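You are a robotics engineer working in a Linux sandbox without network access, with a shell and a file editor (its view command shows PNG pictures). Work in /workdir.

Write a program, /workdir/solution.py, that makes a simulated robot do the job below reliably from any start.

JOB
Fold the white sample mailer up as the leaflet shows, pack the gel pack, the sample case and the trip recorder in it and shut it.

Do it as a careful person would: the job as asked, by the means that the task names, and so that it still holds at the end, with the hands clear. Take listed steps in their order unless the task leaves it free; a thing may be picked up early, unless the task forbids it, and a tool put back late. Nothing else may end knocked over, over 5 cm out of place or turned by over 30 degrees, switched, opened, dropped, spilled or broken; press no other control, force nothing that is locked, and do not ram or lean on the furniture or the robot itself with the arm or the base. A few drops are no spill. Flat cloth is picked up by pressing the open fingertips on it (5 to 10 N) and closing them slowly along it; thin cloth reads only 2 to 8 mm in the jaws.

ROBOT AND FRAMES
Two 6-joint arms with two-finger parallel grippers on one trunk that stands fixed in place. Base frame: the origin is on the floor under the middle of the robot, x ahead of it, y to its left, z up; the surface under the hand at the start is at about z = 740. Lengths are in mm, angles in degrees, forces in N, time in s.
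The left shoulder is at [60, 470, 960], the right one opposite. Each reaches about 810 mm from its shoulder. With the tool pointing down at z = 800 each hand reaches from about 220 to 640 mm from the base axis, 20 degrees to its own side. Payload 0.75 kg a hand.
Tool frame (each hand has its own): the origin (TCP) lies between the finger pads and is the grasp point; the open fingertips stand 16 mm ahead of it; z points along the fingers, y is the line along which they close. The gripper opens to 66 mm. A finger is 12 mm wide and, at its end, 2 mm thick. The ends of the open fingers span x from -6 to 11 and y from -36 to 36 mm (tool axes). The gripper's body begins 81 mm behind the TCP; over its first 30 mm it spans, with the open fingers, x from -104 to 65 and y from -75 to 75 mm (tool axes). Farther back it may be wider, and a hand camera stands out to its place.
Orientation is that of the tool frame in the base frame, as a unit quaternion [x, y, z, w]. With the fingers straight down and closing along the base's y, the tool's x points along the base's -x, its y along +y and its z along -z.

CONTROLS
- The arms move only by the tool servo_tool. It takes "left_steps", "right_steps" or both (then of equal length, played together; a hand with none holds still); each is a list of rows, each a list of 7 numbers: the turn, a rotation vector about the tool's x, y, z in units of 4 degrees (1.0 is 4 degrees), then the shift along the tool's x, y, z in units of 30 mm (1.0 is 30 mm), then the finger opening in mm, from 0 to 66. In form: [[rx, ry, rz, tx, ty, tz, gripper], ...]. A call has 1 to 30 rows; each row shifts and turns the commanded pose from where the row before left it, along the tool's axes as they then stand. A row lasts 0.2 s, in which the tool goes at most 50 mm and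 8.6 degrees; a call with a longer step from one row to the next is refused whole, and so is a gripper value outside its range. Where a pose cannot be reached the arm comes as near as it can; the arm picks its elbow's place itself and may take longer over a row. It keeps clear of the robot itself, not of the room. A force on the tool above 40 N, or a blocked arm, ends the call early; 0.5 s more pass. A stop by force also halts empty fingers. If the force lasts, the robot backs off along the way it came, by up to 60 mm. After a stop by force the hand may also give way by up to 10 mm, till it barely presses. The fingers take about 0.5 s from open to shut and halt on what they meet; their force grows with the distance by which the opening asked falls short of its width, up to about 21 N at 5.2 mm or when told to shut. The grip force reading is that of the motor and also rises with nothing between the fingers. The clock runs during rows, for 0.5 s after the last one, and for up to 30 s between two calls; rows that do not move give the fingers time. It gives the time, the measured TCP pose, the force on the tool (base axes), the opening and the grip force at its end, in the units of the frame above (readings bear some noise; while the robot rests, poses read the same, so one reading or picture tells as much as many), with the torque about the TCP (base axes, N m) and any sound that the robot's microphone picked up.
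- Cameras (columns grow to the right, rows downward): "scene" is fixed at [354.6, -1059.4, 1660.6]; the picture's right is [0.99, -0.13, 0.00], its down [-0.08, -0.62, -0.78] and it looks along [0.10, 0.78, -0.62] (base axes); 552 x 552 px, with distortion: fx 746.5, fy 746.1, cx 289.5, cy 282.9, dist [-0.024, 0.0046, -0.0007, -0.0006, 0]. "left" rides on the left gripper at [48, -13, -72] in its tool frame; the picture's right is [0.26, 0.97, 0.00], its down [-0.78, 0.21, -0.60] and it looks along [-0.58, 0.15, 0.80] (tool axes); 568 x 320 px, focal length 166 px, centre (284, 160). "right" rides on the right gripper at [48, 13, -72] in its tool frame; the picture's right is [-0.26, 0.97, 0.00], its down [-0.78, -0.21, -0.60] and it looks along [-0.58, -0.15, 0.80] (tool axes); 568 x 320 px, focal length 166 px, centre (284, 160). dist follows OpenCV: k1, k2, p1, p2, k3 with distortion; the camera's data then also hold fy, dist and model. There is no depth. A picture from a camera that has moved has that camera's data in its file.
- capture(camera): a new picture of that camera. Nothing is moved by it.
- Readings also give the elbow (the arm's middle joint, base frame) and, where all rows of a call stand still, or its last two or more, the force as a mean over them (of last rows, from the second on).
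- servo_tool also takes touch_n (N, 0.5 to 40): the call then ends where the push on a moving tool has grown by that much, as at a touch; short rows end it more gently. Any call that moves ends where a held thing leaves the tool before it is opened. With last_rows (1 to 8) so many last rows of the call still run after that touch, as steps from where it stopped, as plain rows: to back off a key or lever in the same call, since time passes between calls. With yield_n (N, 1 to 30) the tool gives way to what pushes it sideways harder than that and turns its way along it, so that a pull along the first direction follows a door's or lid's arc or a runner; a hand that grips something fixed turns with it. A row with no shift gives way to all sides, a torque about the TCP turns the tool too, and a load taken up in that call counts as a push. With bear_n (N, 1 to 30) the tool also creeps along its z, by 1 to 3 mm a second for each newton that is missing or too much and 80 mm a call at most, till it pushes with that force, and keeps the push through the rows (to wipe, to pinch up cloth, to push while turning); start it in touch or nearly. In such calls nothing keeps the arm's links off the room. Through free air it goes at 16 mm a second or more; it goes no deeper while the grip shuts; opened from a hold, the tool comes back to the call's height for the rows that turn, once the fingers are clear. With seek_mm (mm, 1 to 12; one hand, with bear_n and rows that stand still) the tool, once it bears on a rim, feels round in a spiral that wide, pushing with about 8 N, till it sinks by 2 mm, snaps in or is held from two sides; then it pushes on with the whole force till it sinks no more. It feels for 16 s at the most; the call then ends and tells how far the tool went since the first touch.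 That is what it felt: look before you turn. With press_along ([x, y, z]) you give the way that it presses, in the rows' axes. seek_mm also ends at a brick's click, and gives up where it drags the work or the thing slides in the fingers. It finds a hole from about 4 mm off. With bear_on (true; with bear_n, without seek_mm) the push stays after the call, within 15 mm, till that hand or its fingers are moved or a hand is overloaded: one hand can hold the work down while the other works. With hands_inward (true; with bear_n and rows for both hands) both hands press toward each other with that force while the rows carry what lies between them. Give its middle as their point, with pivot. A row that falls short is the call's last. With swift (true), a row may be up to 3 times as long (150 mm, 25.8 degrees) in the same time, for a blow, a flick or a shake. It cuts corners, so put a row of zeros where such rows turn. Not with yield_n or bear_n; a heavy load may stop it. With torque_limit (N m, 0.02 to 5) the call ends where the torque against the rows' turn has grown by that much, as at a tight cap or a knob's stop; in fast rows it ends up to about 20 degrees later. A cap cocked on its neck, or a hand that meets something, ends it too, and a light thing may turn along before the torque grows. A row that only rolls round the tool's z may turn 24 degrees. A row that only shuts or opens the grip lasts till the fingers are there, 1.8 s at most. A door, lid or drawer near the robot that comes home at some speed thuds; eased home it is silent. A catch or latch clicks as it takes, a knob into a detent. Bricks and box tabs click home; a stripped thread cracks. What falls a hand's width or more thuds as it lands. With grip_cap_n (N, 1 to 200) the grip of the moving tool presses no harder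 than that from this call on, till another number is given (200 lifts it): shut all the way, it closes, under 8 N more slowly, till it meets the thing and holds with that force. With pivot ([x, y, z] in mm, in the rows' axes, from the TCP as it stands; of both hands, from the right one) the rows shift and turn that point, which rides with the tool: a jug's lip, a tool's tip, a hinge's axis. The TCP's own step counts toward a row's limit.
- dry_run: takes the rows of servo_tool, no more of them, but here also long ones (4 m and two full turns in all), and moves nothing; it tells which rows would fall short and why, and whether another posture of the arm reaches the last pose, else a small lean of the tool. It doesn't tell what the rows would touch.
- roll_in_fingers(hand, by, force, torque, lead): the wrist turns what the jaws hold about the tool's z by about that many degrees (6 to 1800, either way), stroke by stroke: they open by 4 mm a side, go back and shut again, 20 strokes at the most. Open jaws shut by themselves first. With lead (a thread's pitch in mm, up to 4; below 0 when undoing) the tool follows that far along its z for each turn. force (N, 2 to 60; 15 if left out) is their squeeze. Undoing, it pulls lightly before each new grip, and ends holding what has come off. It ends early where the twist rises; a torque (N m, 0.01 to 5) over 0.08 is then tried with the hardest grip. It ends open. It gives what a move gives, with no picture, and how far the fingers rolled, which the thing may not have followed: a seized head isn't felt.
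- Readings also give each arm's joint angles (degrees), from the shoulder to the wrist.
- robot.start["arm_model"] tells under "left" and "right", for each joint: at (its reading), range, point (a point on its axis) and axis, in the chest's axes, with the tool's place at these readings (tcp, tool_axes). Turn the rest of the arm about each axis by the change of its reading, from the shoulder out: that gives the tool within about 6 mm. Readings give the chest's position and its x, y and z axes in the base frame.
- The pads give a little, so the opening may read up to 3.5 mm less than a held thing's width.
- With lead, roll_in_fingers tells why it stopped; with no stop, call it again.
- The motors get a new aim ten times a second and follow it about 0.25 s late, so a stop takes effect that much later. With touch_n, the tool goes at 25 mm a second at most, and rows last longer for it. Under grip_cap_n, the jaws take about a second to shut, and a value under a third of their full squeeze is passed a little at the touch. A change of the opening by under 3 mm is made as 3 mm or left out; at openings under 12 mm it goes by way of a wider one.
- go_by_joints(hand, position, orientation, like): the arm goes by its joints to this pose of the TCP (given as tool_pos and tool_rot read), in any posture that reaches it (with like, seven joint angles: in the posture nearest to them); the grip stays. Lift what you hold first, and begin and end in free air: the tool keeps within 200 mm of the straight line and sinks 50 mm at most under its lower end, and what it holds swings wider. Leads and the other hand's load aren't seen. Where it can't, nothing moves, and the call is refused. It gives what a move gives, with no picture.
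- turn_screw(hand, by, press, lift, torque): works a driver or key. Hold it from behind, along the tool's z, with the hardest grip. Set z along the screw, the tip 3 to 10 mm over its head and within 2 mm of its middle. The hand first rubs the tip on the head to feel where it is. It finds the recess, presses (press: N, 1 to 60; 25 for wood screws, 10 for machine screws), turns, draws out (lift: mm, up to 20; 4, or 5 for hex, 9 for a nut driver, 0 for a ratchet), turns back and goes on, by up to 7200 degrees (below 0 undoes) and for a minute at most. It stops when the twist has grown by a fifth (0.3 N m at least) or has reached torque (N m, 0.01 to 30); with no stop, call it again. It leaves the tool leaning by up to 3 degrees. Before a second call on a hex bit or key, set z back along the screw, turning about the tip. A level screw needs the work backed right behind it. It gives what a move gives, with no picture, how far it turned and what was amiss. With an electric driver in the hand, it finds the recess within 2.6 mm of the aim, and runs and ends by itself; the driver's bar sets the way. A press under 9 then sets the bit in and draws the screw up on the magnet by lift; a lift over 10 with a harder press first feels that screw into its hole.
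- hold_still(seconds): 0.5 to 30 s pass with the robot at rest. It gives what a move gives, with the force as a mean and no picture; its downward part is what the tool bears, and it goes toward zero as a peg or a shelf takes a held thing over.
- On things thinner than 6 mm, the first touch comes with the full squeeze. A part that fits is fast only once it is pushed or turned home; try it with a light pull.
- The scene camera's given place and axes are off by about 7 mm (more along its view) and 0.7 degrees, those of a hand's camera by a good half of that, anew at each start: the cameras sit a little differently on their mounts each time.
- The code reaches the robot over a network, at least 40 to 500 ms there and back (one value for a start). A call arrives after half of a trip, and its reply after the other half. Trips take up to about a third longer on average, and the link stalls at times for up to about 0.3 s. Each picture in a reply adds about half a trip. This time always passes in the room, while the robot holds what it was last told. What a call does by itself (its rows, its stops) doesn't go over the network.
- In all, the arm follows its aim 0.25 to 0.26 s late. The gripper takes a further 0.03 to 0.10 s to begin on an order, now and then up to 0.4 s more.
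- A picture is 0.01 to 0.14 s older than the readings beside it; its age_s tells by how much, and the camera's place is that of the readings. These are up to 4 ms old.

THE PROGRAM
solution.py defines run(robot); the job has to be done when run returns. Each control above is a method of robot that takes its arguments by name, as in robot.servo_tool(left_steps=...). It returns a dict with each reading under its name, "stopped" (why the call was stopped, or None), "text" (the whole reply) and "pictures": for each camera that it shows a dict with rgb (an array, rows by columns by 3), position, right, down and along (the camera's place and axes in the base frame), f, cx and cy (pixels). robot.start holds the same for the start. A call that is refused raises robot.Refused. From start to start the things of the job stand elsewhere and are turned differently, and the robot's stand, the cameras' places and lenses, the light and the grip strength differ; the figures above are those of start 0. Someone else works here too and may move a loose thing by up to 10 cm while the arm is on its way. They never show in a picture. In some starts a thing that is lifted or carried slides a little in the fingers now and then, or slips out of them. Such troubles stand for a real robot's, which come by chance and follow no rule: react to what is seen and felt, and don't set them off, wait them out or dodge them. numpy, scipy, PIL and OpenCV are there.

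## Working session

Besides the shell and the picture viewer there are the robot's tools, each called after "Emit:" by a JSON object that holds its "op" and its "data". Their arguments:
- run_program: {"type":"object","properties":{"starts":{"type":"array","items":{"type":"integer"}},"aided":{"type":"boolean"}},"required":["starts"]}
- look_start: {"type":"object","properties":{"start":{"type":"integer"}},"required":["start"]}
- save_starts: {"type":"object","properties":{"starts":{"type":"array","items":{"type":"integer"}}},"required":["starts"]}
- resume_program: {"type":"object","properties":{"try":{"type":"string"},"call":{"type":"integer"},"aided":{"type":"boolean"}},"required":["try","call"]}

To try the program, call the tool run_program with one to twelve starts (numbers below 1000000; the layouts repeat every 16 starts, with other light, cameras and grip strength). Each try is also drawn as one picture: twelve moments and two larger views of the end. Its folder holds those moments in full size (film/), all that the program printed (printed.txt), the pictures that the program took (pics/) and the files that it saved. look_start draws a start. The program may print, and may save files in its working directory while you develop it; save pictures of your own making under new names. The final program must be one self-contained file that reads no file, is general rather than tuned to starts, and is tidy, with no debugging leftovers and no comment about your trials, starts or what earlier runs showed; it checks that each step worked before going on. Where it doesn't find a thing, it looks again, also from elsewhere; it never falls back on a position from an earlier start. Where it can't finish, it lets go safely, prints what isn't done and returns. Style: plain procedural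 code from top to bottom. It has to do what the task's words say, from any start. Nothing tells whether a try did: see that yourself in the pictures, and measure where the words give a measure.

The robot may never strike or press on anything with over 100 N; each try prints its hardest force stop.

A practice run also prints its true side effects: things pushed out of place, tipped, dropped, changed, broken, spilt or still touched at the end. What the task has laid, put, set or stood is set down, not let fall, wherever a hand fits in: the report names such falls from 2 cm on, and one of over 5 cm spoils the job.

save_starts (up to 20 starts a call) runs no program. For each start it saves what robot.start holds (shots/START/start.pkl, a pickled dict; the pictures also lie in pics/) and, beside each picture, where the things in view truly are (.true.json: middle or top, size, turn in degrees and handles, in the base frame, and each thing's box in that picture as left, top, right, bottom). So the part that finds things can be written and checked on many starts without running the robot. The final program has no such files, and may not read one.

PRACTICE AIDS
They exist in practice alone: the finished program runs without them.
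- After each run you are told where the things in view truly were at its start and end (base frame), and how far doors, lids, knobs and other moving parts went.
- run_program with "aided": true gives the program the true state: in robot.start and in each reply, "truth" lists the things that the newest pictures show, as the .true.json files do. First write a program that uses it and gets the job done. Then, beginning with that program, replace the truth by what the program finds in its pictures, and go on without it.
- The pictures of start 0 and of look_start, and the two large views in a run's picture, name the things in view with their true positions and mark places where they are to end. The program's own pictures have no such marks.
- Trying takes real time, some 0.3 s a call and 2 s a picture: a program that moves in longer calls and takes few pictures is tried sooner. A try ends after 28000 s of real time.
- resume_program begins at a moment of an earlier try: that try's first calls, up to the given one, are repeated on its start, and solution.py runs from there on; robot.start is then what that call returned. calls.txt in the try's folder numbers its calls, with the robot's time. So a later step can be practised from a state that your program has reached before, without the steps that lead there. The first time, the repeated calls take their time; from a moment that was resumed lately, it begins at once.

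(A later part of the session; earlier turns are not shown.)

```bash
cd /workdir; sed -n 1,560p src/c_steps.py
```

```text
# ---------------------------------------------------------------- looking

TIP = np.array([4, 0, 16.0])        # between the fingertips, in the tool's frame
MIDDLE = np.array([0, 44, 0.0])     # of the flat blank


def pointing(hand, target, distance, tilt, swing=0, roll=0):
    """A pose that points at target, leaning away from the hand's own shoulder."""
    way = heading(target - shoulder(hand)) + SIDE[hand] * swing
    along = level(way) * sin(tilt) - EZ * cos(tilt)
    return pose(axes(along, level(way + 90)) @ turn(EZ, SIDE[hand] * roll), target - along * distance)


def viewing(hand, target, distance, tilt=30, swing=0):
    """A pose that points at target: with about that tilt, and as the arm's reach allows."""
    least = np.interp(np.linalg.norm((target - shoulder(hand))[:2]), [480, 700], [0, 30])
    most = np.degrees(np.arcsin(np.clip((target[0] - 250) / distance, 0.1, 0.7)))
    poses = [pointing(hand, target, distance, max(min(tilt, most), least) + more, swing) for more in (0, -10, 10, -20, 20)]
    return next((T for T in poses if posture_for(hand, T) is not None), aim(hand))


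def park(*hands):
    goals = {hand: pointing(hand, np.array([400, SIDE[hand] * 250, TABLE]), 200, 25, -10, -90) for hand in hands}
    goals = {hand: T for hand, T in goals.items() if np.linalg.norm(difference(aim(hand), T)) > 10}
    if goals:
        travel(goals, {hand: 66 for hand in goals})


def unsettle(mm, degrees):
    """Allows for the mailer having shifted by so much."""
    at = AT['mailer']
    S['P'][at, at] += np.square([mm, mm, degrees])


def calibrate():
    """Finds the blank, and learns from pictures of it where the hands truly are."""
    pictures = S['robot'].start['pictures']
    for hand in HANDS:
        find_fingers(view_of(hand, pictures[hand]))
    believe('mailer', [400, 0, 0], SPREAD[AT['mailer']])
    found = locate(view_of('scene', pictures['scene']), (210, 180))
    park(*HANDS)
    if not (found or locate(take('scene'), (210, 180))):
        survey('left')
        park('left')
    for hand in HANDS:
        area = (45, 8)
        for nearer, *stance in ((0, 220, 25, 0, 0), (60, 130, 10, 0, -70), (50, 120, 45, -40, -90), (60, 120, 20, 20, 60)):
            middle = apply(mailer(), MIDDLE)
            T = pointing(hand, middle + nearer * level(heading(shoulder(hand) - middle)), *stance)
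            if posture_for(hand, T) is not None:
                travel({hand: T})
                view = take(hand)
                if locate(view, area, least=0.55) or locate_afresh(view):
                    area = None
        park(hand)


def locate_afresh(view, panels=()):
    """Finds the mailer in a view wherever it may have got to."""
    known = S['P'].copy()
    unsettle(100, 40)
    if locate(view, (110, 32), panels, 0.55) or locate(view, (180, 180), panels, 0.45):
        return True
    S['P'] = known
    return False


def survey(hand, *panels, target=MIDDLE, distance=200, tilt=30):
    """Looks where the mailer lies and how these of its panels stand, from elsewhere if need be."""
    unsettle(3, 1.5)
    for stance in ((distance, tilt, 0), (distance + 40, 35, -25), (distance + 60, 20, 20)):
        travel({hand: viewing(hand, apply(mailer(), target), *stance)}, {hand: 66})
        view = take(hand)
        if locate(view, None, panels, 0.6) or locate_afresh(view, panels):
            return
    if not locate_afresh(take('scene'), panels):
        raise Trouble('the mailer is not to be seen')


# ---------------------------------------------------------------- holding and sliding the mailer

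def pressing(hand, point):
    """The pose in which the shut fingertips touch point, leaning toward their own shoulder."""
    tilt = np.interp(np.linalg.norm((point - shoulder(hand))[:2]), [400, 520, 600, 670, 720], [12, 25, 30, 34, 45])
    R = pointing(hand, point, 0, tilt, -10, -90)[:3, :3]
    return placed(R, point, TIP + 2 * np.sign(-R[2, 1]) * EY)


def press_down(goals, newtons):
    """Brings the shut fingertips over their goals, sets them down and presses."""
    travel({hand: shifted(T, 70 * EZ) for hand, T in goals.items()}, {hand: 0 for hand in goals})
    heights, forces = [52, 34, 18, 8, 4, 1, 0, 0, 0], newtons * np.array([0, 0, 0, 0, 0, 0.1, 0.4, 0.7, 1])
    drive({hand: plan_for(hand, [shifted(T, z * EZ) for z in heights], np.outer(-forces, EZ))
           for hand, T in goals.items()})


def let_up(*hands, by=80):
    """Eases off what the hands press with and lifts them straight up."""
    heights = np.r_[0, 0, 3, np.arange(10, by, 20), by]
    drive({hand: plan_for(hand, [shifted(where(hand), z * EZ) for z in heights],
                          np.outer(np.arange(len(heights)) == 0, S[hand]['force'] / 2)) for hand in hands})


def dragging(hand, track, newtons):
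    """Plans the way of fingertips that press on something and draw it along a track."""
    pull = [newtons / 2 * unit(b - a) for a, b in zip(track, track[1:])] + [np.zeros(3)]
    return plan_for(hand, [pressing(hand, p) for p in [*track[1:], track[-1]]], np.array(pull) - newtons * EZ)


def slide_stroke(shift, swing):
    """With a fingertip of each hand on the flat blank, shifts its middle and turns it about that.

    The fingers slip a little, least of all on the small outer panels, so they press there and go farther.
    """
    B, near = mailer(), np.clip(S['room'] - 375, 266, 320)
    shares = np.linspace(0, 1, int(np.linalg.norm(shift) / 10 + abs(swing) / 3.5) + 3)
    places = [placed(turn(EZ, 1.3 * swing * k) @ B[:3, :3], apply(B, MIDDLE) + 1.1 * shift * k, MIDDLE) for k in shares]
    spots = [(s * x, y, CARD) for s in (1, -1) for x, y in ((112, -80), (113, 0), (112, 78), (104, 160), (45, 219), (50, -126))]

    def awkward(hand, track):
        return np.max(np.maximum(np.linalg.norm((track - shoulder(hand))[:, :2], axis=1), 480)
                      + 4 * np.maximum(near - track[:, 0], 0))

    ways = [np.array([apply(P, spot) for P in places]) for spot in spots]
    tracks = min(({'left': a, 'right': b} for a in ways for b in ways if np.min((a - b)[:, 1]) > 130),
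                 key=lambda pair: sum(awkward(*item) ** 4 for item in pair.items()))
    press_down({hand: pressing(hand, track[0]) for hand, track in tracks.items()}, 6)
    drive({hand: dragging(hand, track, 6) for hand, track in tracks.items()})
    dbg('stroke', shift, round(swing), [apply(inverse(B), t[0])[:2] for t in tracks.values()], [t[[0, -1], :2].ravel() for t in tracks.values()], tbox())  #D
    let_up(*HANDS, by=70)
    moved = placed(turn(EZ, swing) @ B[:3, :3], apply(B, MIDDLE) + shift, MIDDLE)
    believe('mailer', [*moved[:2, 3], heading(moved[:3, 0])], [30, 30, 15])


def way_to(goal):
    """The shift of the mailer's middle and the turn that bring it to goal."""
    return apply(goal, MIDDLE) - apply(mailer(), MIDDLE), wrap(heading(goal[:3, 0]) - heading(mailer()[:3, 0]))


def lay_blank(goal):
    """Slides and turns the flat blank until it lies at goal."""
    for _ in range(12):
        survey('left')
        shift, swing = way_to(goal)
        if np.linalg.norm(shift) < 10 and abs(swing) < 5:
            return
        park(*HANDS)
        shift -= 18 * EX * (abs(swing) > 52 and S['room'] < 680)
        slide_stroke(shift, 0 if np.linalg.norm(shift) > 70 else swing / np.ceil(abs(swing) / 52 + 0.01))
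        park('right')
    raise Trouble('the blank does not slide to where it can be folded')


# ---------------------------------------------------------------- one hand holds, the other works

def hold(hand, spot):
    """Presses the mailer to the table at this spot of it."""
    S['hold'] = 20
    press_down({hand: pressing(hand, apply(mailer(), [*spot, CARD]))}, S['hold'])
    sh(hand, TIP, 'hold')  #D


def hold_and_look(hand, spot, target, *panels):
    """The other hand holds the mailer at spot; this one looks at target, where it is going to work."""
    other = OTHER[hand]
    for _ in range(3):
        park(*HANDS)
        hold(other, spot)
        survey(hand, *panels, target=target, distance=135)
        if np.linalg.norm(where(other, TIP) - apply(mailer(), [*spot, CARD])) < 12:
            return
        let_up(other)
    raise Trouble('the mailer does not keep still')


def wait(seconds):
    S['reply'] = listen(S['robot'].hold_still(seconds=seconds))


def braced(hand, plan, rest=2, lead=1, share=0.8):
    """Plays one hand's plan while the other one bears against it."""
    other = OTHER[hand]
    forces = [-share * force * [1, 1, 0] - S['hold'] * EZ for _, force, _ in plan]
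    return drive({hand: plan, other: [(S[other]['q'], force, S[other]['gap']) for force in forces]}, rest, lead)


def work(hand, poses, forces=(0, 0, 0), gap=None, rest=2):
    return braced(hand, plan_for(hand, poses, forces, gap), rest)


# ---------------------------------------------------------------- folding a lying panel

SPREAD_GAP = 28
CREASE_TORQUE = 260     # N mm


def crease_frame(panel, along=0):
    """A frame on the panel's crease, so far along it: x points out over the flat panel, z up. And the panel's width."""
    _, point, axis, outline = PANELS[panel]
    if panel == 'front wall':
        outline = [p for p in PANELS['inner wall'][3] if abs(p[0]) > 68]
    out = np.array([-axis[1], axis[0], 0.0])
    origin = np.array([*point, CARD / 2]) + along * np.abs([*axis, 0])
    width = max((np.array([*p, 0]) - origin) @ out for p in outline)
    return mailer() @ pose(np.column_stack([out, np.cross(EZ, out), EZ]), origin), width


def folding(hand, C, u, z, lean, gap=SPREAD_GAP):
    """The pose in which the lower fingertip's inner edge lies u out from the crease and z over it."""
    R = C[:3, :3] @ axes([-cos(lean), 0, -sin(lean)], SIDE[hand] * np.array([sin(lean), 0, -cos(lean)]))
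    return placed(R, apply(C, [u, 0, z]), lower_tip(R, gap))


def lower_tip(R, gap=SPREAD_GAP):
    return TIP - np.sign(R[2, 1]) * gap / 2 * EY


def touch_edge(hand, C, width, under, push, lean):
    """Sets the fingertip on the table and swings it, by the waist alone, against the panel's edge."""
    out, T = C[:3, 0], folding(hand, C, width - under, -1.5, lean)
    q = plan_for(hand, line(aim(hand), T))[-1][0]
    sweep = forward(hand, q)[1][:3, 0]
    sweep, waist = sweep / (sweep @ -out), np.eye(6)[0] / (sweep @ -out)
    landing = true_pose(hand, q - waist * (under + 3.5))
    way = line(aim(hand), shifted(landing, 16 * EZ)) + [shifted(landing, z * EZ) for z in (9, 4, 1, 0, 0, 0)]
    work(hand, way, np.outer([0] * (len(way) - 1) + [-2], EZ), SPREAD_GAP)
    u, _, z = apply(inverse(C), where(hand, lower_tip(T)))
    q, short = joints_for(hand, shifted(landing, max(z + 1.5, 0) * EZ), S[hand]['q']), u - width + under
    plan = [(q + waist * short * a, 6 * b * unit(sweep) - EZ, SPREAD_GAP) for a, b in ((0.5, 0), (1, 0.3), (1, 1))]
    plan += [(q + waist * short, -out * push * b - 0.3 * push * EZ, SPREAD_GAP) for b in (0.6, 0.8, 1)]
    braced(hand, plan, rest=0, lead=0)
    sh(hand, lower_tip(T), 'push', C)  #D


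def break_crease(hand, C, width, angle):
    """Swings the panel's edge up by friction, so that a finger fits under it afterward. Returns whether it held."""
    out, lift = C[:3, 0], CREASE_TORQUE / width
    push = max(1.5 * lift + 1, 7)
    touch_edge(hand, C, width, 1, push, 74)
    up, on = EZ * cos(angle / 2) - out * sin(angle / 2), lower_tip(aim(hand))
    start, force = where(hand, on), lift * up - push * (out * cos(angle / 2) + EZ * sin(angle / 2))
    rise = short = width * sin(angle)
    for _ in range(4):
        shares = np.linspace(0, 1, int(short / width * 15) + 2)
        work(hand, [shifted(aim(hand), short * k * up) for k in shares],
             [S[hand]['force'] + min(2 * k, 1) * (force - S[hand]['force']) for k in shares], rest=0)
        sh(hand, on, 'lift', C)  #D
        short = rise - (where(hand, on) - start) @ up
        held = S['reply'][hand + '_grip_force'] > 1.2
        if short < 0.08 * width or not held:
            break
    T = where(hand)
    work(hand, [shifted(T, d * out - z * up) for d, z in ((0, 0), (0, 4), (5, 4), (10, 4), (16, 4))],
         np.outer([0.6, 0.2, 0, 0, 0], force))
    return held


def fold_over(hand, C, width, start, end):
    """Gets the fingertip under the panel's edge and carries the panel over its crease."""
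    out = C[:3, 0]
    angles = np.r_[2, 6, np.linspace(11, end, int(end / 7.5))]
    radii = width - np.interp(angles + start, [0, 40], [4, 9])
    torques = CREASE_TORQUE * np.clip((angles + 20 - start) / 32, 0, 1) * np.interp(angles, [end - 40, end], [0.75, 0.5])
    poses = [folding(hand, C, r * cos(a) + 1.5 * sin(a), r * sin(a) - 1.5 * cos(a), 50) for a, r in zip(angles, radii)]
    forces = np.array([torque / r * (EZ * cos(a) - out * sin(a))
                       - np.interp(a + 3 * start, [10, 50], [160 / width, 0]) * (out * cos(a) + EZ * sin(a))
                       for a, r, torque in zip(angles, radii, torques)])
    if start < 15:
        touch_edge(hand, C, width, 4, 7, 50)
    else:
        work(hand, line(aim(hand), folding(hand, C, width + 8, 4, 50), 12))
    for part in (slice(0, 7), slice(7, None)):
        work(hand, poses[part], forces[part], rest=0)
        sh(hand, lower_tip(poses[0]), 'arc%d' % angles[part][-1], C)  #D
    force = forces[-1]
    for _ in range(5):
        u, _, z = apply(inverse(C), where(hand, lower_tip(poses[0])))
        short = np.radians(wrap(end - heading([u, z]))) * radii[-1] - 2.8
        if short < 0.7 or np.linalg.norm(force) > 20:
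            break
        force = force + min(short, 4) * unit(force)
        work(hand, poses[-1:], force, rest=0)
        sh(hand, lower_tip(poses[0]), 'more%.1f' % short, C)  #D
    wait(6)
    sh(hand, lower_tip(poses[0]), 'held', C)  #D
    low = level(end / 2 - 8)[:2]
    back = [T for T, a in zip(poses, angles) if a > end / 2 - 8][::-2]
    spots = low * (width - 9), low * (width + 2), low * (width + 15), low * (width + 15) + 20
    back += [folding(hand, C, *spot, 50) for spot in spots]
    work(hand, poses[-1:] + back, np.outer(np.arange(len(back) + 1) == 0, force / 2))
    sh(hand, tag='off')  #D


def fold_panel(hand, panel, along, spot, end, rest, least):
    """Bends a lying panel as far as end, so that it springs back to about rest and no less than least.

    The other hand holds the mailer at spot, and still does so afterward.
    """
    crease = apply(inverse(mailer()) @ crease_frame(panel, along)[0], [0, 0, 0])
    ears = [name for name in CREASES if PANELS[name][0] == panel and name.endswith('ear')]
    hold_and_look(hand, spot, crease, *([panel] if angle_of(panel) > 5 else []))
    loose = False
    for _ in range(8):
        (C, width), start = crease_frame(panel, along), angle_of(panel)
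        if start > least:
            break
        travel({hand: folding(hand, C, width + 10, 70, 74)}, {hand: SPREAD_GAP})
        if start < 10 and not loose:
            loose = break_crease(hand, C, width, 25 if width < 60 else 38)
            believe(panel, 10, 20)
        else:
            fold_over(hand, C, width, start, end)
            believe(panel, rest, 30)
            for ear in ears:
                believe(ear, -18, 12)
            loose, end = False, end + 3 * (start > least - 20)
        if rest > 70:
            survey(hand, panel, *ears, target=crease, distance=135)
        else:
            survey(hand, panel, target=crease + 45 * unit(crease), distance=150, tilt=5)
    if angle_of(panel) <= least:
        raise Trouble(f'the {panel} does not stay folded')


# ---------------------------------------------------------------- folding an ear

def strain(hand, poses):
    """How far the wrist rolls from its middle on the way through the poses."""
    q, worst = posture_for(hand, poses[0]), 0
    for T in poses:
        q = None if q is None else joints_for(hand, T, q)
        worst = max(worst, 999 if q is None else abs(q[5]))
    return worst


def twist_ear(hand, ear, end):
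    """Takes the ear of a standing side from above and turns it inward: as far as end, or part way if the wrist runs out."""
    side, (_, y), _, outline = PANELS[ear]
    T = mailer() @ panel_poses(S['x'])[side]
    s, e = np.sign(PANELS[side][1][0]), np.sign(y)
    hinge, ahead, inward, up = apply(T, [s * (91.5 + 23), y, CARD / 2]), e * T[:3, 1], T[:3, 2], s * T[:3, 0]
    radius, start = max(abs(p[1] - y) for p in outline) - 11, angle_of(ear)
    lean = np.interp(np.linalg.norm((hinge - shoulder(hand))[:2]), [525, 555], [0, 12])

    def sweep(first, last, sign):
        ways = [ahead * cos(a) + inward * sin(a) for a in np.linspace(first, last, int(abs(last - first) / 7.5) + 2)]
        return [placed(axes(way * sin(lean) - up * cos(lean), sign * np.cross(up, way)), hinge + radius * way, TIP) for way in ways]

    for end in (end, 60):
        roll, sign = min((strain(hand, sweep(start, end, sign)), sign) for sign in (1, -1))
        dbg('ear roll', start, end, roll)  #D
        if roll < 168:
            break
    there, back = sweep(start, end, sign), sweep(end, 0.56 * end, sign)
    travel({hand: shifted(there[0], 50 * up)}, {hand: 28})
    work(hand, line(aim(hand), there[0], 12))
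    work(hand, there[:1], gap=0)
    sh(hand, TIP, 'gripped %.1f' % S['reply'][hand + '_finger_gap'])  #D
    work(hand, there[1:])
    wait(6)
    sh(hand, TIP, 'ear')  #D
    work(hand, back)
    work(hand, [shifted(back[-1], z * up) for z in (0, 0, 0, 10, 30, 50)], gap=20)
    sh(hand, TIP, 'off')  #D
    believe(ear, 0.56 * end, 30)


def fold_ear(hand, ear, spot):
    side, (_, y), _, _ = PANELS[ear]
    target, end = [PANELS[side][1][0], y, 0], 146
    hold_and_look(hand, spot, target, ear)
    for _ in range(4):
        twist_ear(hand, ear, end)
        survey(hand, ear, target=target, distance=135)
        if angle_of(ear) > 68:
            return let_up(OTHER[hand])
        end += 8 * (angle_of(ear) > 40)
    raise Trouble(f'the {ear} does not stay folded')


# ---------------------------------------------------------------- moving the half-folded mailer

def carry_by_side(hand, side, goal):
    """Takes a standing side from above, and sets the mailer down at goal."""
    s, T = np.sign(PANELS[side][1][0]), panel_poses(S['x'])[side]
    up, B, (shift, swing) = s * T[:3, 0], mailer(), way_to(goal)
    shares = np.linspace(0, 1, int(max(abs(swing) / 5, np.linalg.norm(shift) / 12, 2)) + 1)
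    places = [placed(turn(EZ, swing * k) @ B[:3, :3], apply(B, MIDDLE) + shift * k, MIDDLE) for k in shares]
    grips = [placed(axes(-up, sign * T[:3, 2]), apply(T, [s * (91.5 + 15), 10, CARD / 2]), TIP) for sign in (1, -1)]
    grip = min(grips, key=lambda G: strain(hand, [P @ G for P in places]))
    travel({hand: shifted(B @ grip, 55 * B[:3, :3] @ up)}, {hand: 28})
    move(hand, B @ grip, step=12)
    follow(hand, [B @ grip], gap=0)
    sh(hand, TIP, 'grip')  #D
    follow(hand, [shifted(P @ grip, 2 * EZ) for P in places] + [goal @ grip])
    sh(hand, TIP, 'carried')  #D
    moved = where(hand) @ inverse(grip)
    follow(hand, [shifted(goal @ grip, z * goal[:3, :3] @ up) for z in (0, 0, 0, 10, 30, 55, 80)], gap=24)
    believe('mailer', [*moved[:2, 3], heading(moved[:3, 0])], [6, 6, 4])


def bring_to(goal):
    """Carries the mailer by its left side until it lies at goal."""
    park('right')
    for _ in range(4):
        survey('left')
        shift, swing = way_to(goal)
        if np.linalg.norm(shift) < 11 and abs(swing) < 4:
            return
        carry_by_side('left', 'left side', goal)
    raise Trouble('the mailer does not get to where it can be folded')


# ---------------------------------------------------------------- rolling the front wall

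FRONT = ('front wall', 'wall top', 'inner wall')


def between(keys, step):
    """Rows that lead through the keys in even steps."""
    keys = np.array(keys, float)
    marks = np.r_[0, np.cumsum(np.maximum(np.abs(np.diff(keys, axis=0)).sum(1) / step, 1))]
    return np.array([np.interp(np.linspace(0, marks[-1], int(marks[-1]) + 1), marks, column) for column in keys.T]).T


def on_inner_wall(front, top, inner):
    """A spot on the inner wall's outside, near its edge: so far out from the front wall's crease and so far over it."""
    angle = front + top + inner
    return (43 * level(front) + 7 * level(front + top) + 27.4 * level(angle) + 2.5 * level(angle - 90))[:2]


def rolling(hand, C, spot, lean, gap):
    """The pose in which the far finger's tip is at spot, out from a crease and over it."""
    R = folding(hand, C, 0, 0, lean)[:3, :3]
    return placed(R, apply(C, [spot[0], 0, spot[1]]), TIP - np.sign(R[:, 1] @ C[:3, 0]) * (gap / 2 + 1) * EY)


def curl_front(hand, C):
    """Raises the front wall against the sides and lays the inner wall over the ears."""
    poses, forces, gaps = [], [], []
    for front, top, inner in between([[25, 1, 1], [88, 7, 3], [90, 14, 12], [90, 88, 10]], 7):
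        angle, push = front + top + inner, np.interp(front + top, [40, 95, 104], [0, 3.3, 8])
        gaps.append(np.interp(angle, [55, 100, 165, 188], [0, 56, 56, 44]))
        poses.append(rolling(hand, C, on_inner_wall(front, top, inner), 54, gaps[-1]))
        forces.append(push * (cos(angle) * EZ - sin(angle) * C[:3, 0]))
    travel({hand: shifted(poses[0], 35 * C[:3, 0] + 50 * EZ)}, {hand: 0})
    work(hand, line(aim(hand), shifted(poses[0], 30 * C[:3, 0] + 10 * EZ)))
    work(hand, line(aim(hand), poses[0], 8))
    for i in range(0, len(poses), 4):
        work(hand, poses[i:i + 4], forces[i:i + 4], gaps[i:i + 4], rest=0)
        sh(hand, TIP, 'curl')  #D
        if where(hand)[2, 3] > aim(hand)[2, 3] + 8:
            raise Trouble('the front wall does not curl over')


def turn_inner_wall_down(hand, C):
    """The far finger turns the inner wall down while the near one backs the front wall."""
    poses, forces, gaps = [], [], []
    for front, top, inner, lean in between([[90, 88, 10, 54], [90, 90, 10, 98], [90, 90, 52, 98]], 7):
        spot = on_inner_wall(front, top, inner)
        gaps.append(np.interp(lean, [60, 90], [44, np.interp(inner, [28, 45], [7, 2.5]) - spot[0]]))
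        poses.append(rolling(hand, C, spot, lean, gaps[-1]))
        forces.append(3 * cos(front + top + inner) * EZ)
    for i in range(0, len(poses), 7):
        follow(hand, poses[i:i + 7], forces[i:i + 7], gaps[i:i + 7])
        sh(hand, TIP, 'tuck %.1f' % S['reply'][hand + '_finger_gap'])  #D


def squeeze_inner_wall(hand, C):
    """Pinches the inner wall against the front wall. Returns whether the two came together."""
    for _ in range(4):
        follow(hand, [rolling(hand, C, (-24, z), 98, 25) for z in (20, 18, 16)], -8 * EZ, 25)
        sh(hand, TIP, 'press %.1f' % S['reply'][hand + '_finger_gap'])  #D
        follow(hand, [rolling(hand, C, (-24, 11), 98, 25)] * 2)
        follow(hand, [rolling(hand, C, (1 - gap, 11), 98, gap) for gap in (22, 19, 16, 12, 12)], gap=[20, 15, 8, 0, 0])
        sh(hand, TIP, 'pinch %.1f' % S['reply'][hand + '_finger_gap'])  #D
        if S['reply'][hand + '_finger_gap'] < 12:
            break
        follow(hand, [rolling(hand, C, (-24, 22), 98, 25)] * 3, gap=25)
    for lean, down in ((94, 0), (90, 0), (95, 8), (100, 8)):
        follow(hand, line(aim(hand), rolling(hand, C, (-9, 13), lean, 10), 5, 2), -down * EZ)
        sh(hand, TIP, 'rock%d %.1f' % (lean, S['reply'][hand + '_finger_gap']))  #D
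    together = S['reply'][hand + '_finger_gap'] < 12
    for gap in (9, 12, 15, 20, 30):
        follow(hand, [aim(hand)] * 3, -0.7 * max(20 - gap, 0) * EZ, gap)
    follow(hand, [shifted(aim(hand), z * EZ) for z in (10, 30, 50, 70)])
    sh(hand, TIP, 'off')  #D
    return together


def press_tabs_home(hand):
    """Presses on the rolled wall until both tabs have clicked into their slots."""
    for along in (0, 45, -45):
        T = rolling(hand, crease_frame('front wall', along)[0], (-7, 45), 90, 0)
        press_down({hand: T}, 10)
        follow(hand, [T] * 4, np.outer([-15, -20, -25, -25], EZ))
        sh(hand, TIP, 'tabs')  #D
        let_up(hand)
        if S['clicks'] >= 2:
            return


def roll_front(hand):
    other = OTHER[hand]
    fold_panel(hand, 'front wall', 0, (0, 30), 86, 42, 30)
    mark('front')  #D
    C = crease_frame('front wall')[0]
    curl_front(hand, C)
    out_of_box = ((0, 0), (0, 0), (5, 0), (20, 10), (40, 25), (60, 50), (70, 80))
    follow(other, [shifted(where(other), z * EZ - d * C[:3, 0]) for z, d in out_of_box])
    hold(other, (0, 120))
    turn_inner_wall_down(hand, C)
    mark('down')  #D
    squeeze_inner_wall(hand, C)
    for panel in FRONT:
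        believe(panel, 88, 4)
    for panel in CREASES:
        if panel.endswith(('side', 'front ear')):
            believe(panel, 88, 2)
    survey(hand, 'front wall', target=[0, -57, 0], distance=150)
    if angle_of('front wall') < 72:
        raise Trouble('the front wall does not stay rolled')
    press_tabs_home(hand)
    if S['clicks'] < 2:
        raise Trouble('the tabs do not click home')
    for panel in FRONT:
        believe(panel, 89.5, 0.1)
    let_up(other)


# ---------------------------------------------------------------- the back wall and the lid

def poking(hand, C, spot, lean):
    """The pose in which the shut fingertips are at spot, out from a crease and over it."""
    return placed(folding(hand, C, 0, 0, lean)[:3, :3], apply(C, [spot[0], 0, spot[1]]), TIP)


def on_lid(back, lid, along):
    """A spot on the lid's outside: so far out from the back wall's crease and so far over it."""
    return (43 * level(back) + along * level(back + lid) + 2.5 * level(back + lid - 90))[:2]


def pinch_front_wall(hand):
    T, S['hold'] = poking(hand, crease_frame('front wall', 20)[0], (-3.5, 24), 90), 4
    travel({hand: shifted(T, 60 * EZ)}, {hand: 34})
    follow(hand, line(aim(hand), T, 15))
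    follow(hand, [T] * 3, gap=0)
    sh(hand, TIP, 'pinch %.1f' % S['reply'][hand + '_finger_gap'])  #D


def let_go(hand, gap=30):
    follow(hand, [where(hand)] * 4, gap=gap)
    follow(hand, [shifted(aim(hand), -d * aim(hand)[:3, 2]) for d in (10, 30, 50, 70)])


def set_straight(hand, target, distance):
    """Looks at the mailer, and slides it back by its front wall if it has strayed."""
```

```bash
cd /workdir; sed -n 561,1099p src/c_steps.py
```

```text
    for _ in range(4):
        survey(hand, target=target, distance=distance)
        if np.linalg.norm(mailer()[:3, 3] - CROSSWISE[:3, 3]) < 18 and abs(way_to(CROSSWISE)[1]) < 7:
            return
        pinch_front_wall(hand)
        grip = inverse(mailer()) @ aim(hand)
        move(hand, CROSSWISE @ grip, step=10)
        moved = where(hand) @ inverse(grip)
        let_go(hand)
        believe('mailer', [*moved[:2, 3], heading(moved[:3, 0])], [6, 6, 4])
    raise Trouble('the mailer does not get to where it can be shut')


def get_behind_lid(hand, back, lid, along, lean, gap):
    C = crease_frame('back wall')[0]
    T = rolling(hand, C, on_lid(back, lid, along), lean, gap)
    behind = shifted(T, 60 * C[:3, 0])
    travel({hand: shifted(behind, 30 * EZ)}, {hand: gap})
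    follow(hand, line(aim(hand), behind) + line(behind, T, 10))
    sh(hand, TIP, 'behind')  #D


def push_lid(hand, keys, newtons):
    """Leads the far fingertip along on the lid. Keys: back wall, lid, the spot's place, lean, gap."""
    C, rows = crease_frame('back wall')[0], between(keys, 7)
    forces = [f * (cos(back + lid) * EZ - sin(back + lid) * C[:3, 0])
              for (back, lid), f in zip(rows[:, :2], np.linspace(*newtons, len(rows)))]
    work(hand, [rolling(hand, C, on_lid(*row[:3]), *row[3:]) for row in rows], forces, rows[:, 4], rest=0)
    sh(hand, TIP, 'lid %d %d' % tuple(rows[-1, :2]))  #D


def steer(hand, yaw):
    """Turns the mailer, gripped by its front wall, on its place."""
    grip = inverse(mailer()) @ where(hand)
    move(hand, pose(turn(EZ, yaw), CROSSWISE[:3, 3]) @ inverse(mailer()) @ aim(hand), step=10)
    moved = where(hand) @ inverse(grip)
    believe('mailer', [*moved[:2, 3], heading(moved[:3, 0])], [6, 6, 4])


def bent(angles):
    """The estimate, with some creases at other angles."""
    x = S['x'].copy()
    for panel, angle in angles.items():
        x[AT[panel]] = angle
    return x


def sweep(panel, grip, start, end):
    """The poses of a hand that grips a panel while its creases go from some angles to others."""
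    start, end = bent(start), bent(end)
    states = np.linspace(start, end, int(np.abs(end - start).max() / 7.5) + 2)
    return [mailer() @ panel_poses(x)[panel] @ grip for x in states]


def grip_on(hand, panel, spot, way, far):
    """The grip at spot with the fingers along way, both as on the flat blank, that lets the wrist follow to the angles far."""
    grips = [placed(axes(way, sign * EZ), [*spot, CARD / 2], TIP) for sign in (1, -1)]
    dbg('bend', panel, [strain(hand, sweep(panel, G, {}, far)) for G in grips])  #D
    return min(grips, key=lambda G: strain(hand, sweep(panel, G, {}, far)))


def take_hold(hand, T):
    travel({hand: shifted(T, -60 * T[:3, 2])}, {hand: 36})
    work(hand, line(aim(hand), T, 12))
    work(hand, [T], gap=0)
    sh(hand, TIP, 'gripped %.1f' % S['reply'][hand + '_finger_gap'])  #D


def bend(hand, panel, grip, start, far, rest, newtons=0):
    """Leads the gripped panel to the angles far, holds it there, and lets go of it at the angles rest."""
    there, back = sweep(panel, grip, start, far), sweep(panel, grip, far, rest)
    forces = [newtons * grip[2, 1] * T[:3, 1] for T in there]
    for i in range(1, len(there), 3):  #D
        work(hand, there[i:i + 3], forces[i:i + 3], rest=0)  #D
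        sh(hand, TIP, 'bend')  #D
    work(hand, there[-1:], forces[-1:])
    wait(6)
    sh(hand, TIP, 'bent')  #D
    work(hand, back)
    work(hand, [shifted(back[-1], -d * back[-1][:3, 2]) for d in (0, 0, 0, 10, 30, 50, 75)], gap=20)
    sh(hand, TIP, 'off')  #D


def tipped(degrees):
    """What tips the mailer forward over its front edge."""
    return twist(np.r_[0, 0, 0, degrees * mailer()[:3, 0]], apply(mailer(), [0, -58, 0]))


def raise_back(hand):
    """The other hand tips the mailer by its front wall, so that this one can take the lid by a wing and stand it up."""
    other, wing, far = OTHER[hand], 'left wing', {'back wall': 90, 'lid': 12}
    park(hand)
    set_straight(other, [0, -57, 0], 150)
    pinch_front_wall(other)
    steer(other, -12)
    for _ in range(3):
        survey(hand, target=[-30, 100, 0], distance=200)
        held, start, grip = aim(other), angle_of('back wall'), grip_on(hand, wing, (-108, 166), [sin(8), -cos(8), 0], far)
        tilts, backs = np.linspace(0, max(28 - start, 0), 9), np.linspace(max(start, 45), start, 9)
        holds = [tipped(a) @ held for a in tilts]
        grips = [tipped(a) @ sweep(wing, grip, {}, {'back wall': b})[-1] for a, b in zip(tilts, backs)]
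        follow(other, holds)
        sh(other, TIP, 'tipped')  #D
        take_hold(hand, grips[-1])
        drive({other: plan_for(other, holds[::-1]), hand: plan_for(hand, grips[::-1], 2.5 * grip[2, 1] * grips[0][:3, 1])})
        sh(hand, TIP, 'untipped')  #D
        bend(hand, wing, grip, {'back wall': backs[0]}, far, {'back wall': 47, 'lid': 5}, 2.5)
        believe('back wall', 47, 30)
        look_at_lid(hand)
        if angle_of('back wall') > 33:
            return
    raise Trouble('the back wall does not come up')


def look_at_lid(hand, *panels):
    """Looks how the lid leans now, and how these panels stand on it."""
    believe('back wall', angle_of('back wall'), 30)
    believe('lid', 3, 3)
    survey(hand, 'back wall', *panels, target=[-30, 110, 40], distance=230, tilt=25)


def fold_on_lid(hand, panel, yaw, spot, way, far, rest, least):
    """Bends a panel of the standing lid, while the other hand holds the mailer at that yaw."""
    steer(OTHER[hand], yaw)
    look_at_lid(hand, panel)
    for _ in range(3):
        grip = grip_on(hand, panel, spot, way, far)
        take_hold(hand, sweep(panel, grip, {}, {})[0])
        bend(hand, panel, grip, {}, far, {panel: rest})
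        believe(panel, rest, 30)
        look_at_lid(hand, panel)
        if angle_of(panel) > least:
            return
    raise Trouble(f'the {panel} does not stay folded')


HORN_GAP = 15
UNDER_LID = (0, -20, 0)


def lower_lid(hand, other, gap=62):
    """One open hand tips the lid over while a fingertip of the other one holds the front wall down."""
    Y, back, lid, S['hold'] = mailer()[:3, 1], angle_of('back wall'), angle_of('lid'), 20
    T = rolling(other, crease_frame('front wall')[0], (-5.5, 45.5), 38, HORN_GAP)
    travel({other: shifted(T, 50 * EZ - 20 * Y)}, {other: HORN_GAP})
    follow(other, [shifted(T, z * EZ) for z in (35, 20, 10, 5, 2, 0, 0, 0)], np.outer([0, 0, 0, 0, 2, 8, 14, 20], -EZ))
    sh(other, TIP, 'claw')  #D
    keys = [[back - 4, lid - 5, 53, 42, gap], [88, max(lid, 10), 53, 42, gap], [90, max(lid, 30), 53, 42, gap],
            [90, 52, 53, 45, gap]]
    get_behind_lid(hand, *keys[0])
    for i, newtons in enumerate(((1, 2.5), (2.5, 4), (4, 4))):
        push_lid(hand, keys[i:i + 2], newtons)
    way = [shifted(where(other), z * EZ - d * Y) for z, d in ((0, 0), (0, 0), (3, 2), (5, 12), (8, 25), (12, 40))]
    drive({hand: [(S[hand]['q'], -5 * EZ, gap)], other: plan_for(other, way, np.outer([-8, 0, 0, 0, 0, 0], EZ))})
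    sh(hand, TIP, 'alone')  #D


def tuck_flap(hand, other):
    """A finger of the other hand bends the flap in and hooks over the front wall, so that it guides it like a shoehorn."""
    Y, front, back = mailer()[:3, 1], crease_frame('front wall')[0], crease_frame('back wall')[0]

    def lowering(start, end, newtons):
        rows = np.linspace(start, end, 5)
        poses = [rolling(hand, back, on_lid(a, b, 53), lean, gap) for a, b, lean, gap in rows]
        return plan_for(hand, poses, -newtons * EZ, end[3])

    def horn(u, z):
        return rolling(other, front, (u, z), 60, HORN_GAP)

    drive({hand: lowering((90, 52, 45, 62), (90, 66, 54, 62), 5), other: plan_for(other, line(aim(other), horn(30, 49), 10))})
    sh(other, TIP, 'ready')  #D
    S['hold'] = 5
    for places, z, push, down, share in (((24, 18, 12), 49, 1, 0, 0.5), ((8, 4), 50, 3, 0, 0.5), ((0, -3), 50, 4, 0, 0.5),
                                         ((-6, -9, -12, -12), 48.5, 9, 0, 1), ((-13, -13, -14), 41, 7, 5, 1)):
        braced(other, plan_for(other, [horn(u, z) for u in places], push * Y - down * EZ), rest=0, share=share)
        sh(other, TIP, 'horn %.1f' % S['reply'][other + '_finger_gap'])  #D
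    hooked, half, low = [(S[other]['q'], -4 * EZ, HORN_GAP)], (85, 75, 54, 66), (85, 83, 54, 66)
    drive({hand: lowering((90, 66, 54, 62), half, 7), other: hooked}, rest=0)
    sh(hand, TIP, 'press')  #D
    for newtons in (7, 10, 13, 17, 21):
        drive({hand: lowering(half if newtons == 7 else low, low, newtons), other: hooked}, rest=0)
        sh(hand, TIP, 'press%d' % newtons)  #D
        sh(other, TIP, 'press')  #D
        if where(hand)[2, 3] < aim(hand)[2, 3] - 5:
            break
    way = [shifted(where(other), z * EZ - d * Y) for z, d in ((0, 0), (4, 1), (8, 3), (13, 5), (18, 8), (24, 13), (29, 24), (32, 40))]
    drive({hand: lowering(low, low, np.clip(newtons, 10, 13)), other: plan_for(other, way)})
    sh(hand, TIP, 'captured')  #D
    drive({hand: lowering(low, (90, 91, 60, 62), 8)})
    sh(hand, TIP, 'shut')  #D
    wait(5)
    let_up(hand)
    let_up(other)


def shows_contents(view):
    """Whether the colour of the sample case or of the trip recorder shows about the mailer."""
    for name in ('sample case', 'trip recorder'):
        for loop in patches(view, name, THINGS[name]['shades'][1]):
            place = apply(inverse(mailer()), under_pixel(view, loop.mean(0), 22)[0])
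            if cv2.contourArea(loop) > 150 and np.abs(place[:2]).max() < 150:
                return True
    return False


def lid_stays_down(hand):
    """Looks whether the lid has sprung open, and where the mailer is now."""
    park(OTHER[hand])
    travel({hand: viewing(hand, apply(mailer(), UNDER_LID), 180)}, {hand: 66})
    sprung = shows_contents(take(hand))
    for panel, angle in zip(('back wall', 'lid', 'flap'), (50, 41, 55) if sprung else (87.5, 94, 84)):
        believe(panel, angle, 5 if sprung else 3)
    unsettle(20, 5)
    survey(hand, target=UNDER_LID, distance=180)
    return not sprung


def press_lid_home(hand):
    """Presses on the front of the lid. Returns whether that went down level with the walls."""
    T = pressing(hand, apply(mailer(), [0, -26, 42]))
    travel({hand: shifted(T, 75 * EZ)}, {hand: 0})
    for z in (45, 25, 18, 12, 6, 1):
        move(hand, shifted(T, z * EZ), np.interp(z, [12, 25], [-12, 0]) * EZ, step=7)
        sh(hand, TIP, 'home')  #D
        if where(hand)[2, 3] > aim(hand)[2, 3] + 4:
            break
    wait(5)
    home = where(hand)[2, 3] < T[2, 3] + 5
    let_up(hand)
    return home


def shut(hand):
    other = OTHER[hand]
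    for _ in range(4):
        if angle_of('lid') < 70:
            park(hand)
            set_straight(other, UNDER_LID, 180)
            lower_lid(hand, other)
            tuck_flap(hand, other)
        if lid_stays_down(other) and press_lid_home(other) and lid_stays_down(other):
            return park(other)
    raise Trouble('the lid does not stay shut')


# ---------------------------------------------------------------- moving the things

def hand_for(point):
    return 'left' if point[1] > 0 else 'right'


def look_at(target, distance=200, tilt=25, swing=0):
    hand = hand_for(target)
    park(OTHER[hand])
    travel({hand: viewing(hand, target, distance, tilt, swing)}, {hand: 66})
    return take(hand)


def find_thing(name):
    """Looks for a thing where it was last seen, then all over the table. Returns its pose."""
    places = [(400, 300), (570, 300), (330, 400), (430, 60)]
    looks = [(np.array([x, SIDE[hand] * y, TABLE]), 250) for x, y in places for hand in HANDS]
    if S['things'][name] is not None:
        last = S['things'][name][:3, 3]
        looks = [(last, 190), (last, 220, 40, -30)] + sorted(looks, key=lambda look: np.linalg.norm(look[0] - last))
    for look in looks:
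        place = spot_thing(look_at(*look), name)
        if place is not None:
            S['things'][name] = place
            return place
    raise Trouble(f'the {name} is not to be seen')


def reaches(hand, T):
    """Whether the hand comes to T and over it, with some room to spare."""
    away = 8 * level(heading(T[:3, 3] - shoulder(hand)))
    return strain(hand, [shifted(T, 60 * EZ + away), shifted(T, away)]) < 160


def clears_leaflet(T):
    """Whether the hand's body keeps short of the leaning leaflet, as the thing that it grips at T does."""
    x, _, z = apply(T, [(-122, 24, -104), (-122, -24, -104), (67, 0, -62), (0, 80, -72), (0, -80, -72)]).T
    return np.max(x - 0.45 * (z - TABLE)) < max(S['room'] - 5, T[0, 3] + 45)


def choose_grip(hand, name, place, goal, suits):
    """A grip across the thing's width, in its own frame, and the goal pose that goes with it; or None."""
    height = THINGS[name]['size'][2]
    for tilt in (0, 10, -10, 18, -18):
        for flip in (0, 180):
            grip = placed(turn(EZ, flip) @ turn(EY, tilt) @ axes(-EZ, EY), [0, 0, max(height - 13, 7)], TIP)
            for end in (goal, goal @ pose(turn(EZ, 180), 0)):
                if suits(end @ grip) and clears_leaflet(place @ grip) and all(reaches(hand, T @ grip) for T in (place, end)):
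                    return grip, end
    return None


def draw_nearer(hand, name, place):
    """Presses on the near end of a thing that lies too far off, and draws it toward the shoulder."""
    length, _, height = THINGS[name]['size']
    ends = apply(place, [[s * (length / 2 - 11), 0, height] for s in (1, -1)])
    start = min(ends, key=lambda p: np.linalg.norm(p - shoulder(hand)))
    track = start + np.outer(np.linspace(0, 80, 9), level(heading(shoulder(hand) - start)))
    press_down({hand: pressing(hand, start)}, 4)
    sh(hand, TIP, 'on thing', np.eye(4))  #D
    drive({hand: dragging(hand, track, 4)})
    sh(hand, TIP, 'drawn', np.eye(4))  #D
    let_up(hand)
    S['things'][name] = shifted(place, track[-1] - start)


def holds(hand, name):
    return S[hand]['gap'] == 0 and abs(S['reply'][hand + '_finger_gap'] + 1.5 - THINGS[name]['size'][1]) < 5


def pick(hand, name, T):
    """Checks from above that the thing still lies at the grip T, then takes it. Returns whether it is held."""
    place = S['things'][name]
    travel({hand: shifted(T, 60 * EZ)}, {hand: 66})
    seen = spot_thing(take(hand), name)
    if seen is None:
        return False
    S['things'][name] = seen = seen @ pose(turn(EZ, 180 * (seen[:3, 0] @ place[:3, 0] < 0)), 0)
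    shift, swing = np.linalg.norm(difference(place, seen).reshape(2, 3), axis=1)
    T = seen @ inverse(place) @ T
    if shift > 20 or swing > 20 or posture_for(hand, T) is None:
        return False
    follow(hand, line(aim(hand), shifted(T, 35 * EZ), 14) + line(shifted(T, 35 * EZ), T, 12))
    sh(hand, TIP, 'down', seen)  #D
    follow(hand, [T] * 2, gap=0)
    sh(hand, TIP, 'picked %.1f' % S['reply'][hand + '_finger_gap'], seen)  #D
    S[hand]['taken'] = name, T
    if holds(hand, name):
        follow(hand, [shifted(T, z * EZ) for z in (5, 15, 30)])
    if not holds(hand, name):
        let_go(hand, 66)
    return holds(hand, name)


def grip_as_seen(hand, name, grip):
    """The grip as it is now, after whatever the thing has slid in the fingers."""
    view = take(hand)
    tool = true_pose(hand, view['q'])
    place, corners = tool @ inverse(grip), corners_of(name)
    outline = project(view, apply(inverse(camera_pose(view)) @ place, corners))
    found = [(place, 0.6)]
    for saturation in THINGS[name]['shades']:
        loops = [loop for loop in patches(view, name, saturation)
                 if np.all((loop.mean(0) > outline.min(0)) & (loop.mean(0) < outline.max(0)))]
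        found += [fit_thing(view, name, np.vstack(loops), place, [0, 2, 4])] if loops else []
    seen = max(found, key=lambda result: result[1])[0]
    dbg('in hand', difference(place, seen), [round(float(q), 2) for _, q in found], TRUE.get(name, {}).get('tilt'))  #D
    return inverse(shifted(seen, (place - seen)[2, 3] * EZ)) @ tool


def put(hand, name, T):
    """Sets the held thing down at the grip T and lets go of it."""
    follow(hand, line(aim(hand), shifted(T, 8 * EZ), 14) + [shifted(T, z * EZ) for z in (4, 1, 0)])
    follow(hand, [T], -2 * EZ)
    sh(hand, TIP, 'put')  #D
    follow(hand, [T] * 3, gap=THINGS[name]['size'][1] + 5)
    follow(hand, [shifted(T, -d * T[:3, 2]) for d in (5, 15, 30, 50, 70)])


def set_aside(name):
    """Lays the thing near its hand's shoulder, clear of the room that the folding takes."""
    for _ in range(8):
        place = find_thing(name)
        hand, others = hand_for(place[:3, 3]), [T for n, T in S['things'].items() if n != name and T is not None]
        spots = [np.array([x, SIDE[hand] * 445, TABLE]) for x in (380, 480, 575)]
        spots = [p for p in spots if all(np.linalg.norm(p - T[:3, 3]) > 90 for T in others)] or spots
        goal = pose(turn(EZ, 90), min(spots, key=lambda p: np.linalg.norm(p - place[:3, 3])))
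        if np.linalg.norm(goal[:3, 3] - place[:3, 3]) < 30:
            return
        choice = choose_grip(hand, name, place, goal, lambda T: True)
        if choice is None:
            draw_nearer(hand, name, place)
        elif pick(hand, name, place @ choice[0]):
            grip, goal = choice
            move(hand, shifted(aim(hand), 10 * EZ))
            travel({hand: shifted(goal @ grip, 40 * EZ)})
            if holds(hand, name):
                put(hand, name, goal @ grip_as_seen(hand, name, grip))
                S['things'][name] = goal
    raise Trouble(f'the {name} does not get out of the way')


def clear_table():
    view = take('scene')
    S['room'] = leaflet_foot(view) or leaflet_foot(look_at(np.array([600, 0, TABLE]))) or S['room']
    dbg('room', S['room'])  #D
    for name in THINGS:
        S['things'][name] = spot_thing(view, name)
    for name in THINGS:
        if S['things'][name] is None:
            find_thing(name)
    for name in sorted(THINGS, key=lambda name: -abs(S['things'][name][1, 3])):
        set_aside(name)
    park(*HANDS)


def clears_lid(T):
    """Whether the hand's body, at this pose in the mailer, keeps clear of the open lid."""
    camera_behind, lean = T[:3, 0] @ mailer()[:3, 1] > 0, -T[:3, 2] @ mailer()[:3, 1]
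    return -0.35 < lean < (0.2 if camera_behind else -0.1)


def lies_inside(name, place):
    X, Y, _ = apply(inverse(mailer()) @ place, corners_of(name)).T
    return np.abs(X).max() < 90 and Y.min() > -52 and Y.max() < 58


def pack(name):
    length = THINGS[name]['size'][0]
    for _ in range(6):
        place = find_thing(name)
        if lies_inside(name, place):
            return
        hand = hand_for(place[:3, 3])
        survey(hand, target=[0, 0, 0], distance=250, tilt=15)
        goal = mailer() @ pose(turn(EZ, 90), [THINGS[name]['place'], 45 - length / 2, CARD])
        choice = choose_grip(hand, name, place, goal, clears_lid)
        if choice is None:
            draw_nearer(hand, name, place)
        elif pick(hand, name, place @ choice[0]):
            grip, goal = choice
            T = goal @ grip
            over = shifted(T, 58 * EZ)
            if hand == 'left':
                way = level(heading(T[:3, 3] - shoulder(hand)))
                over = pose(turn(np.cross(way, EZ), 12) @ T[:3, :3], T[:3, 3] + 185 * EZ)
            move(hand, shifted(aim(hand), (over[2, 3] - aim(hand)[2, 3]) * EZ), step=30)
            travel({hand: over})
            move(hand, shifted(T, 55 * EZ), step=25)
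            if holds(hand, name):
                put(hand, name, goal @ grip_as_seen(hand, name, grip))
                S['things'][name] = goal
            seen = spot_thing(take(hand), name)
            move(hand, over, step=30)
            if seen is not None and lies_inside(name, seen):
                return
    raise Trouble(f'the {name} does not get into the mailer')


# ---------------------------------------------------------------- the job

CROSSWISE = pose(np.eye(3), [420, -45, TABLE])      # the front wall for the right hand, the lid for the left


def lengthwise(farthest):
    """The lid away from the robot and short of the leaflet: a side and a wing for each hand."""
    return pose(turn(EZ, -90), [min(max(S['room'] - 252, 368), farthest), 0, TABLE])


def free_hands():
    """Sets down what a hand carries where it took it, lets go of the mailer and parks."""
    for hand in HANDS:
        S[hand]['q'], S[hand]['force'] = read_joints(hand), np.zeros(3)
        if S[hand]['taken'] and holds(hand, S[hand]['taken'][0]):
            name, T = S[hand]['taken']
            move(hand, shifted(aim(hand), 50 * EZ))
            travel({hand: shifted(T, 60 * EZ)})
            put(hand, name, T)
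        elif where(hand, TIP)[2] < TABLE + 120:
            let_go(hand, min(S['reply'][hand + '_finger_gap'] + 12, 66))
    park(*HANDS)


def attempt(step, *arguments):
    """Does a step of the job. Where that goes wrong, frees the hands and begins it again."""
    for tries_left in (2, 1, 0):
        try:
            return step(*arguments)
        except (Trouble, S['robot'].Refused) as trouble:
            print(f'Trouble: {trouble}.')
            dbg('TROUBLE', trouble)  #D
            free_hands()
            if not tries_left:
                raise


def fold_sides():
    attempt(lay_blank, lengthwise(400))
    mark('laid')  #D
    for hand in HANDS:
        attempt(fold_panel, hand, hand + ' side', 0, (35 * SIDE[hand], 0), 150, 86, 81)
        let_up(OTHER[hand])


def fold_ears():
    for ear, x, y in ((' front ear', 65, 140), (' back ear', 72, -80)):
        for hand in HANDS:
            attempt(fold_ear, hand, hand + ear, (x * SIDE[hand], y))


def fold_front():
    attempt(bring_to, CROSSWISE)
    for panel in FRONT[1:]:
        believe(panel, 1, 2)
    attempt(roll_front, 'right')


def fold_wings_and_flap():
    for wing, s in (('left wing', -1), ('right wing', 1)):
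        fold_on_lid('left', wing, 27 * s, (111 * s, 166), [-s * sin(26), -cos(26), 0], {wing: 154}, 88, 80)
    fold_on_lid('left', 'flap', -12, (-20, 214), [sin(15), -cos(15), 0], {'flap': 95, 'back wall': 33}, 53, 42)
    park('left')
    steer('right', 0)
    let_go('right')


def run(robot):
    begin(robot)
    undone = ['fold the mailer', *(f'pack the {name}' for name in THINGS), 'shut the mailer']
    try:
        attempt(calibrate)
        mark('cal')  #D
        attempt(clear_table)
        mark('clear')  #D
        fold_sides()
        mark('sides')  #D
        fold_ears()
        mark('ears')  #D
        fold_front()
        mark('rolled')  #D
        attempt(raise_back, 'left')
        mark('open')  #D
        fold_wings_and_flap()
        mark('flap')  #D
        undone.pop(0)
        for name in THINGS:
            attempt(pack, name)
            mark(name.split()[0])  #D
            undone.pop(0)
        attempt(shut, 'left')
        mark('shut')  #D
        print('The mailer is folded, packed and shut.')
    except (Trouble, robot.Refused) as trouble:
        print(f'Given up because {trouble}. Not done: {", ".join(undone)}.')
```

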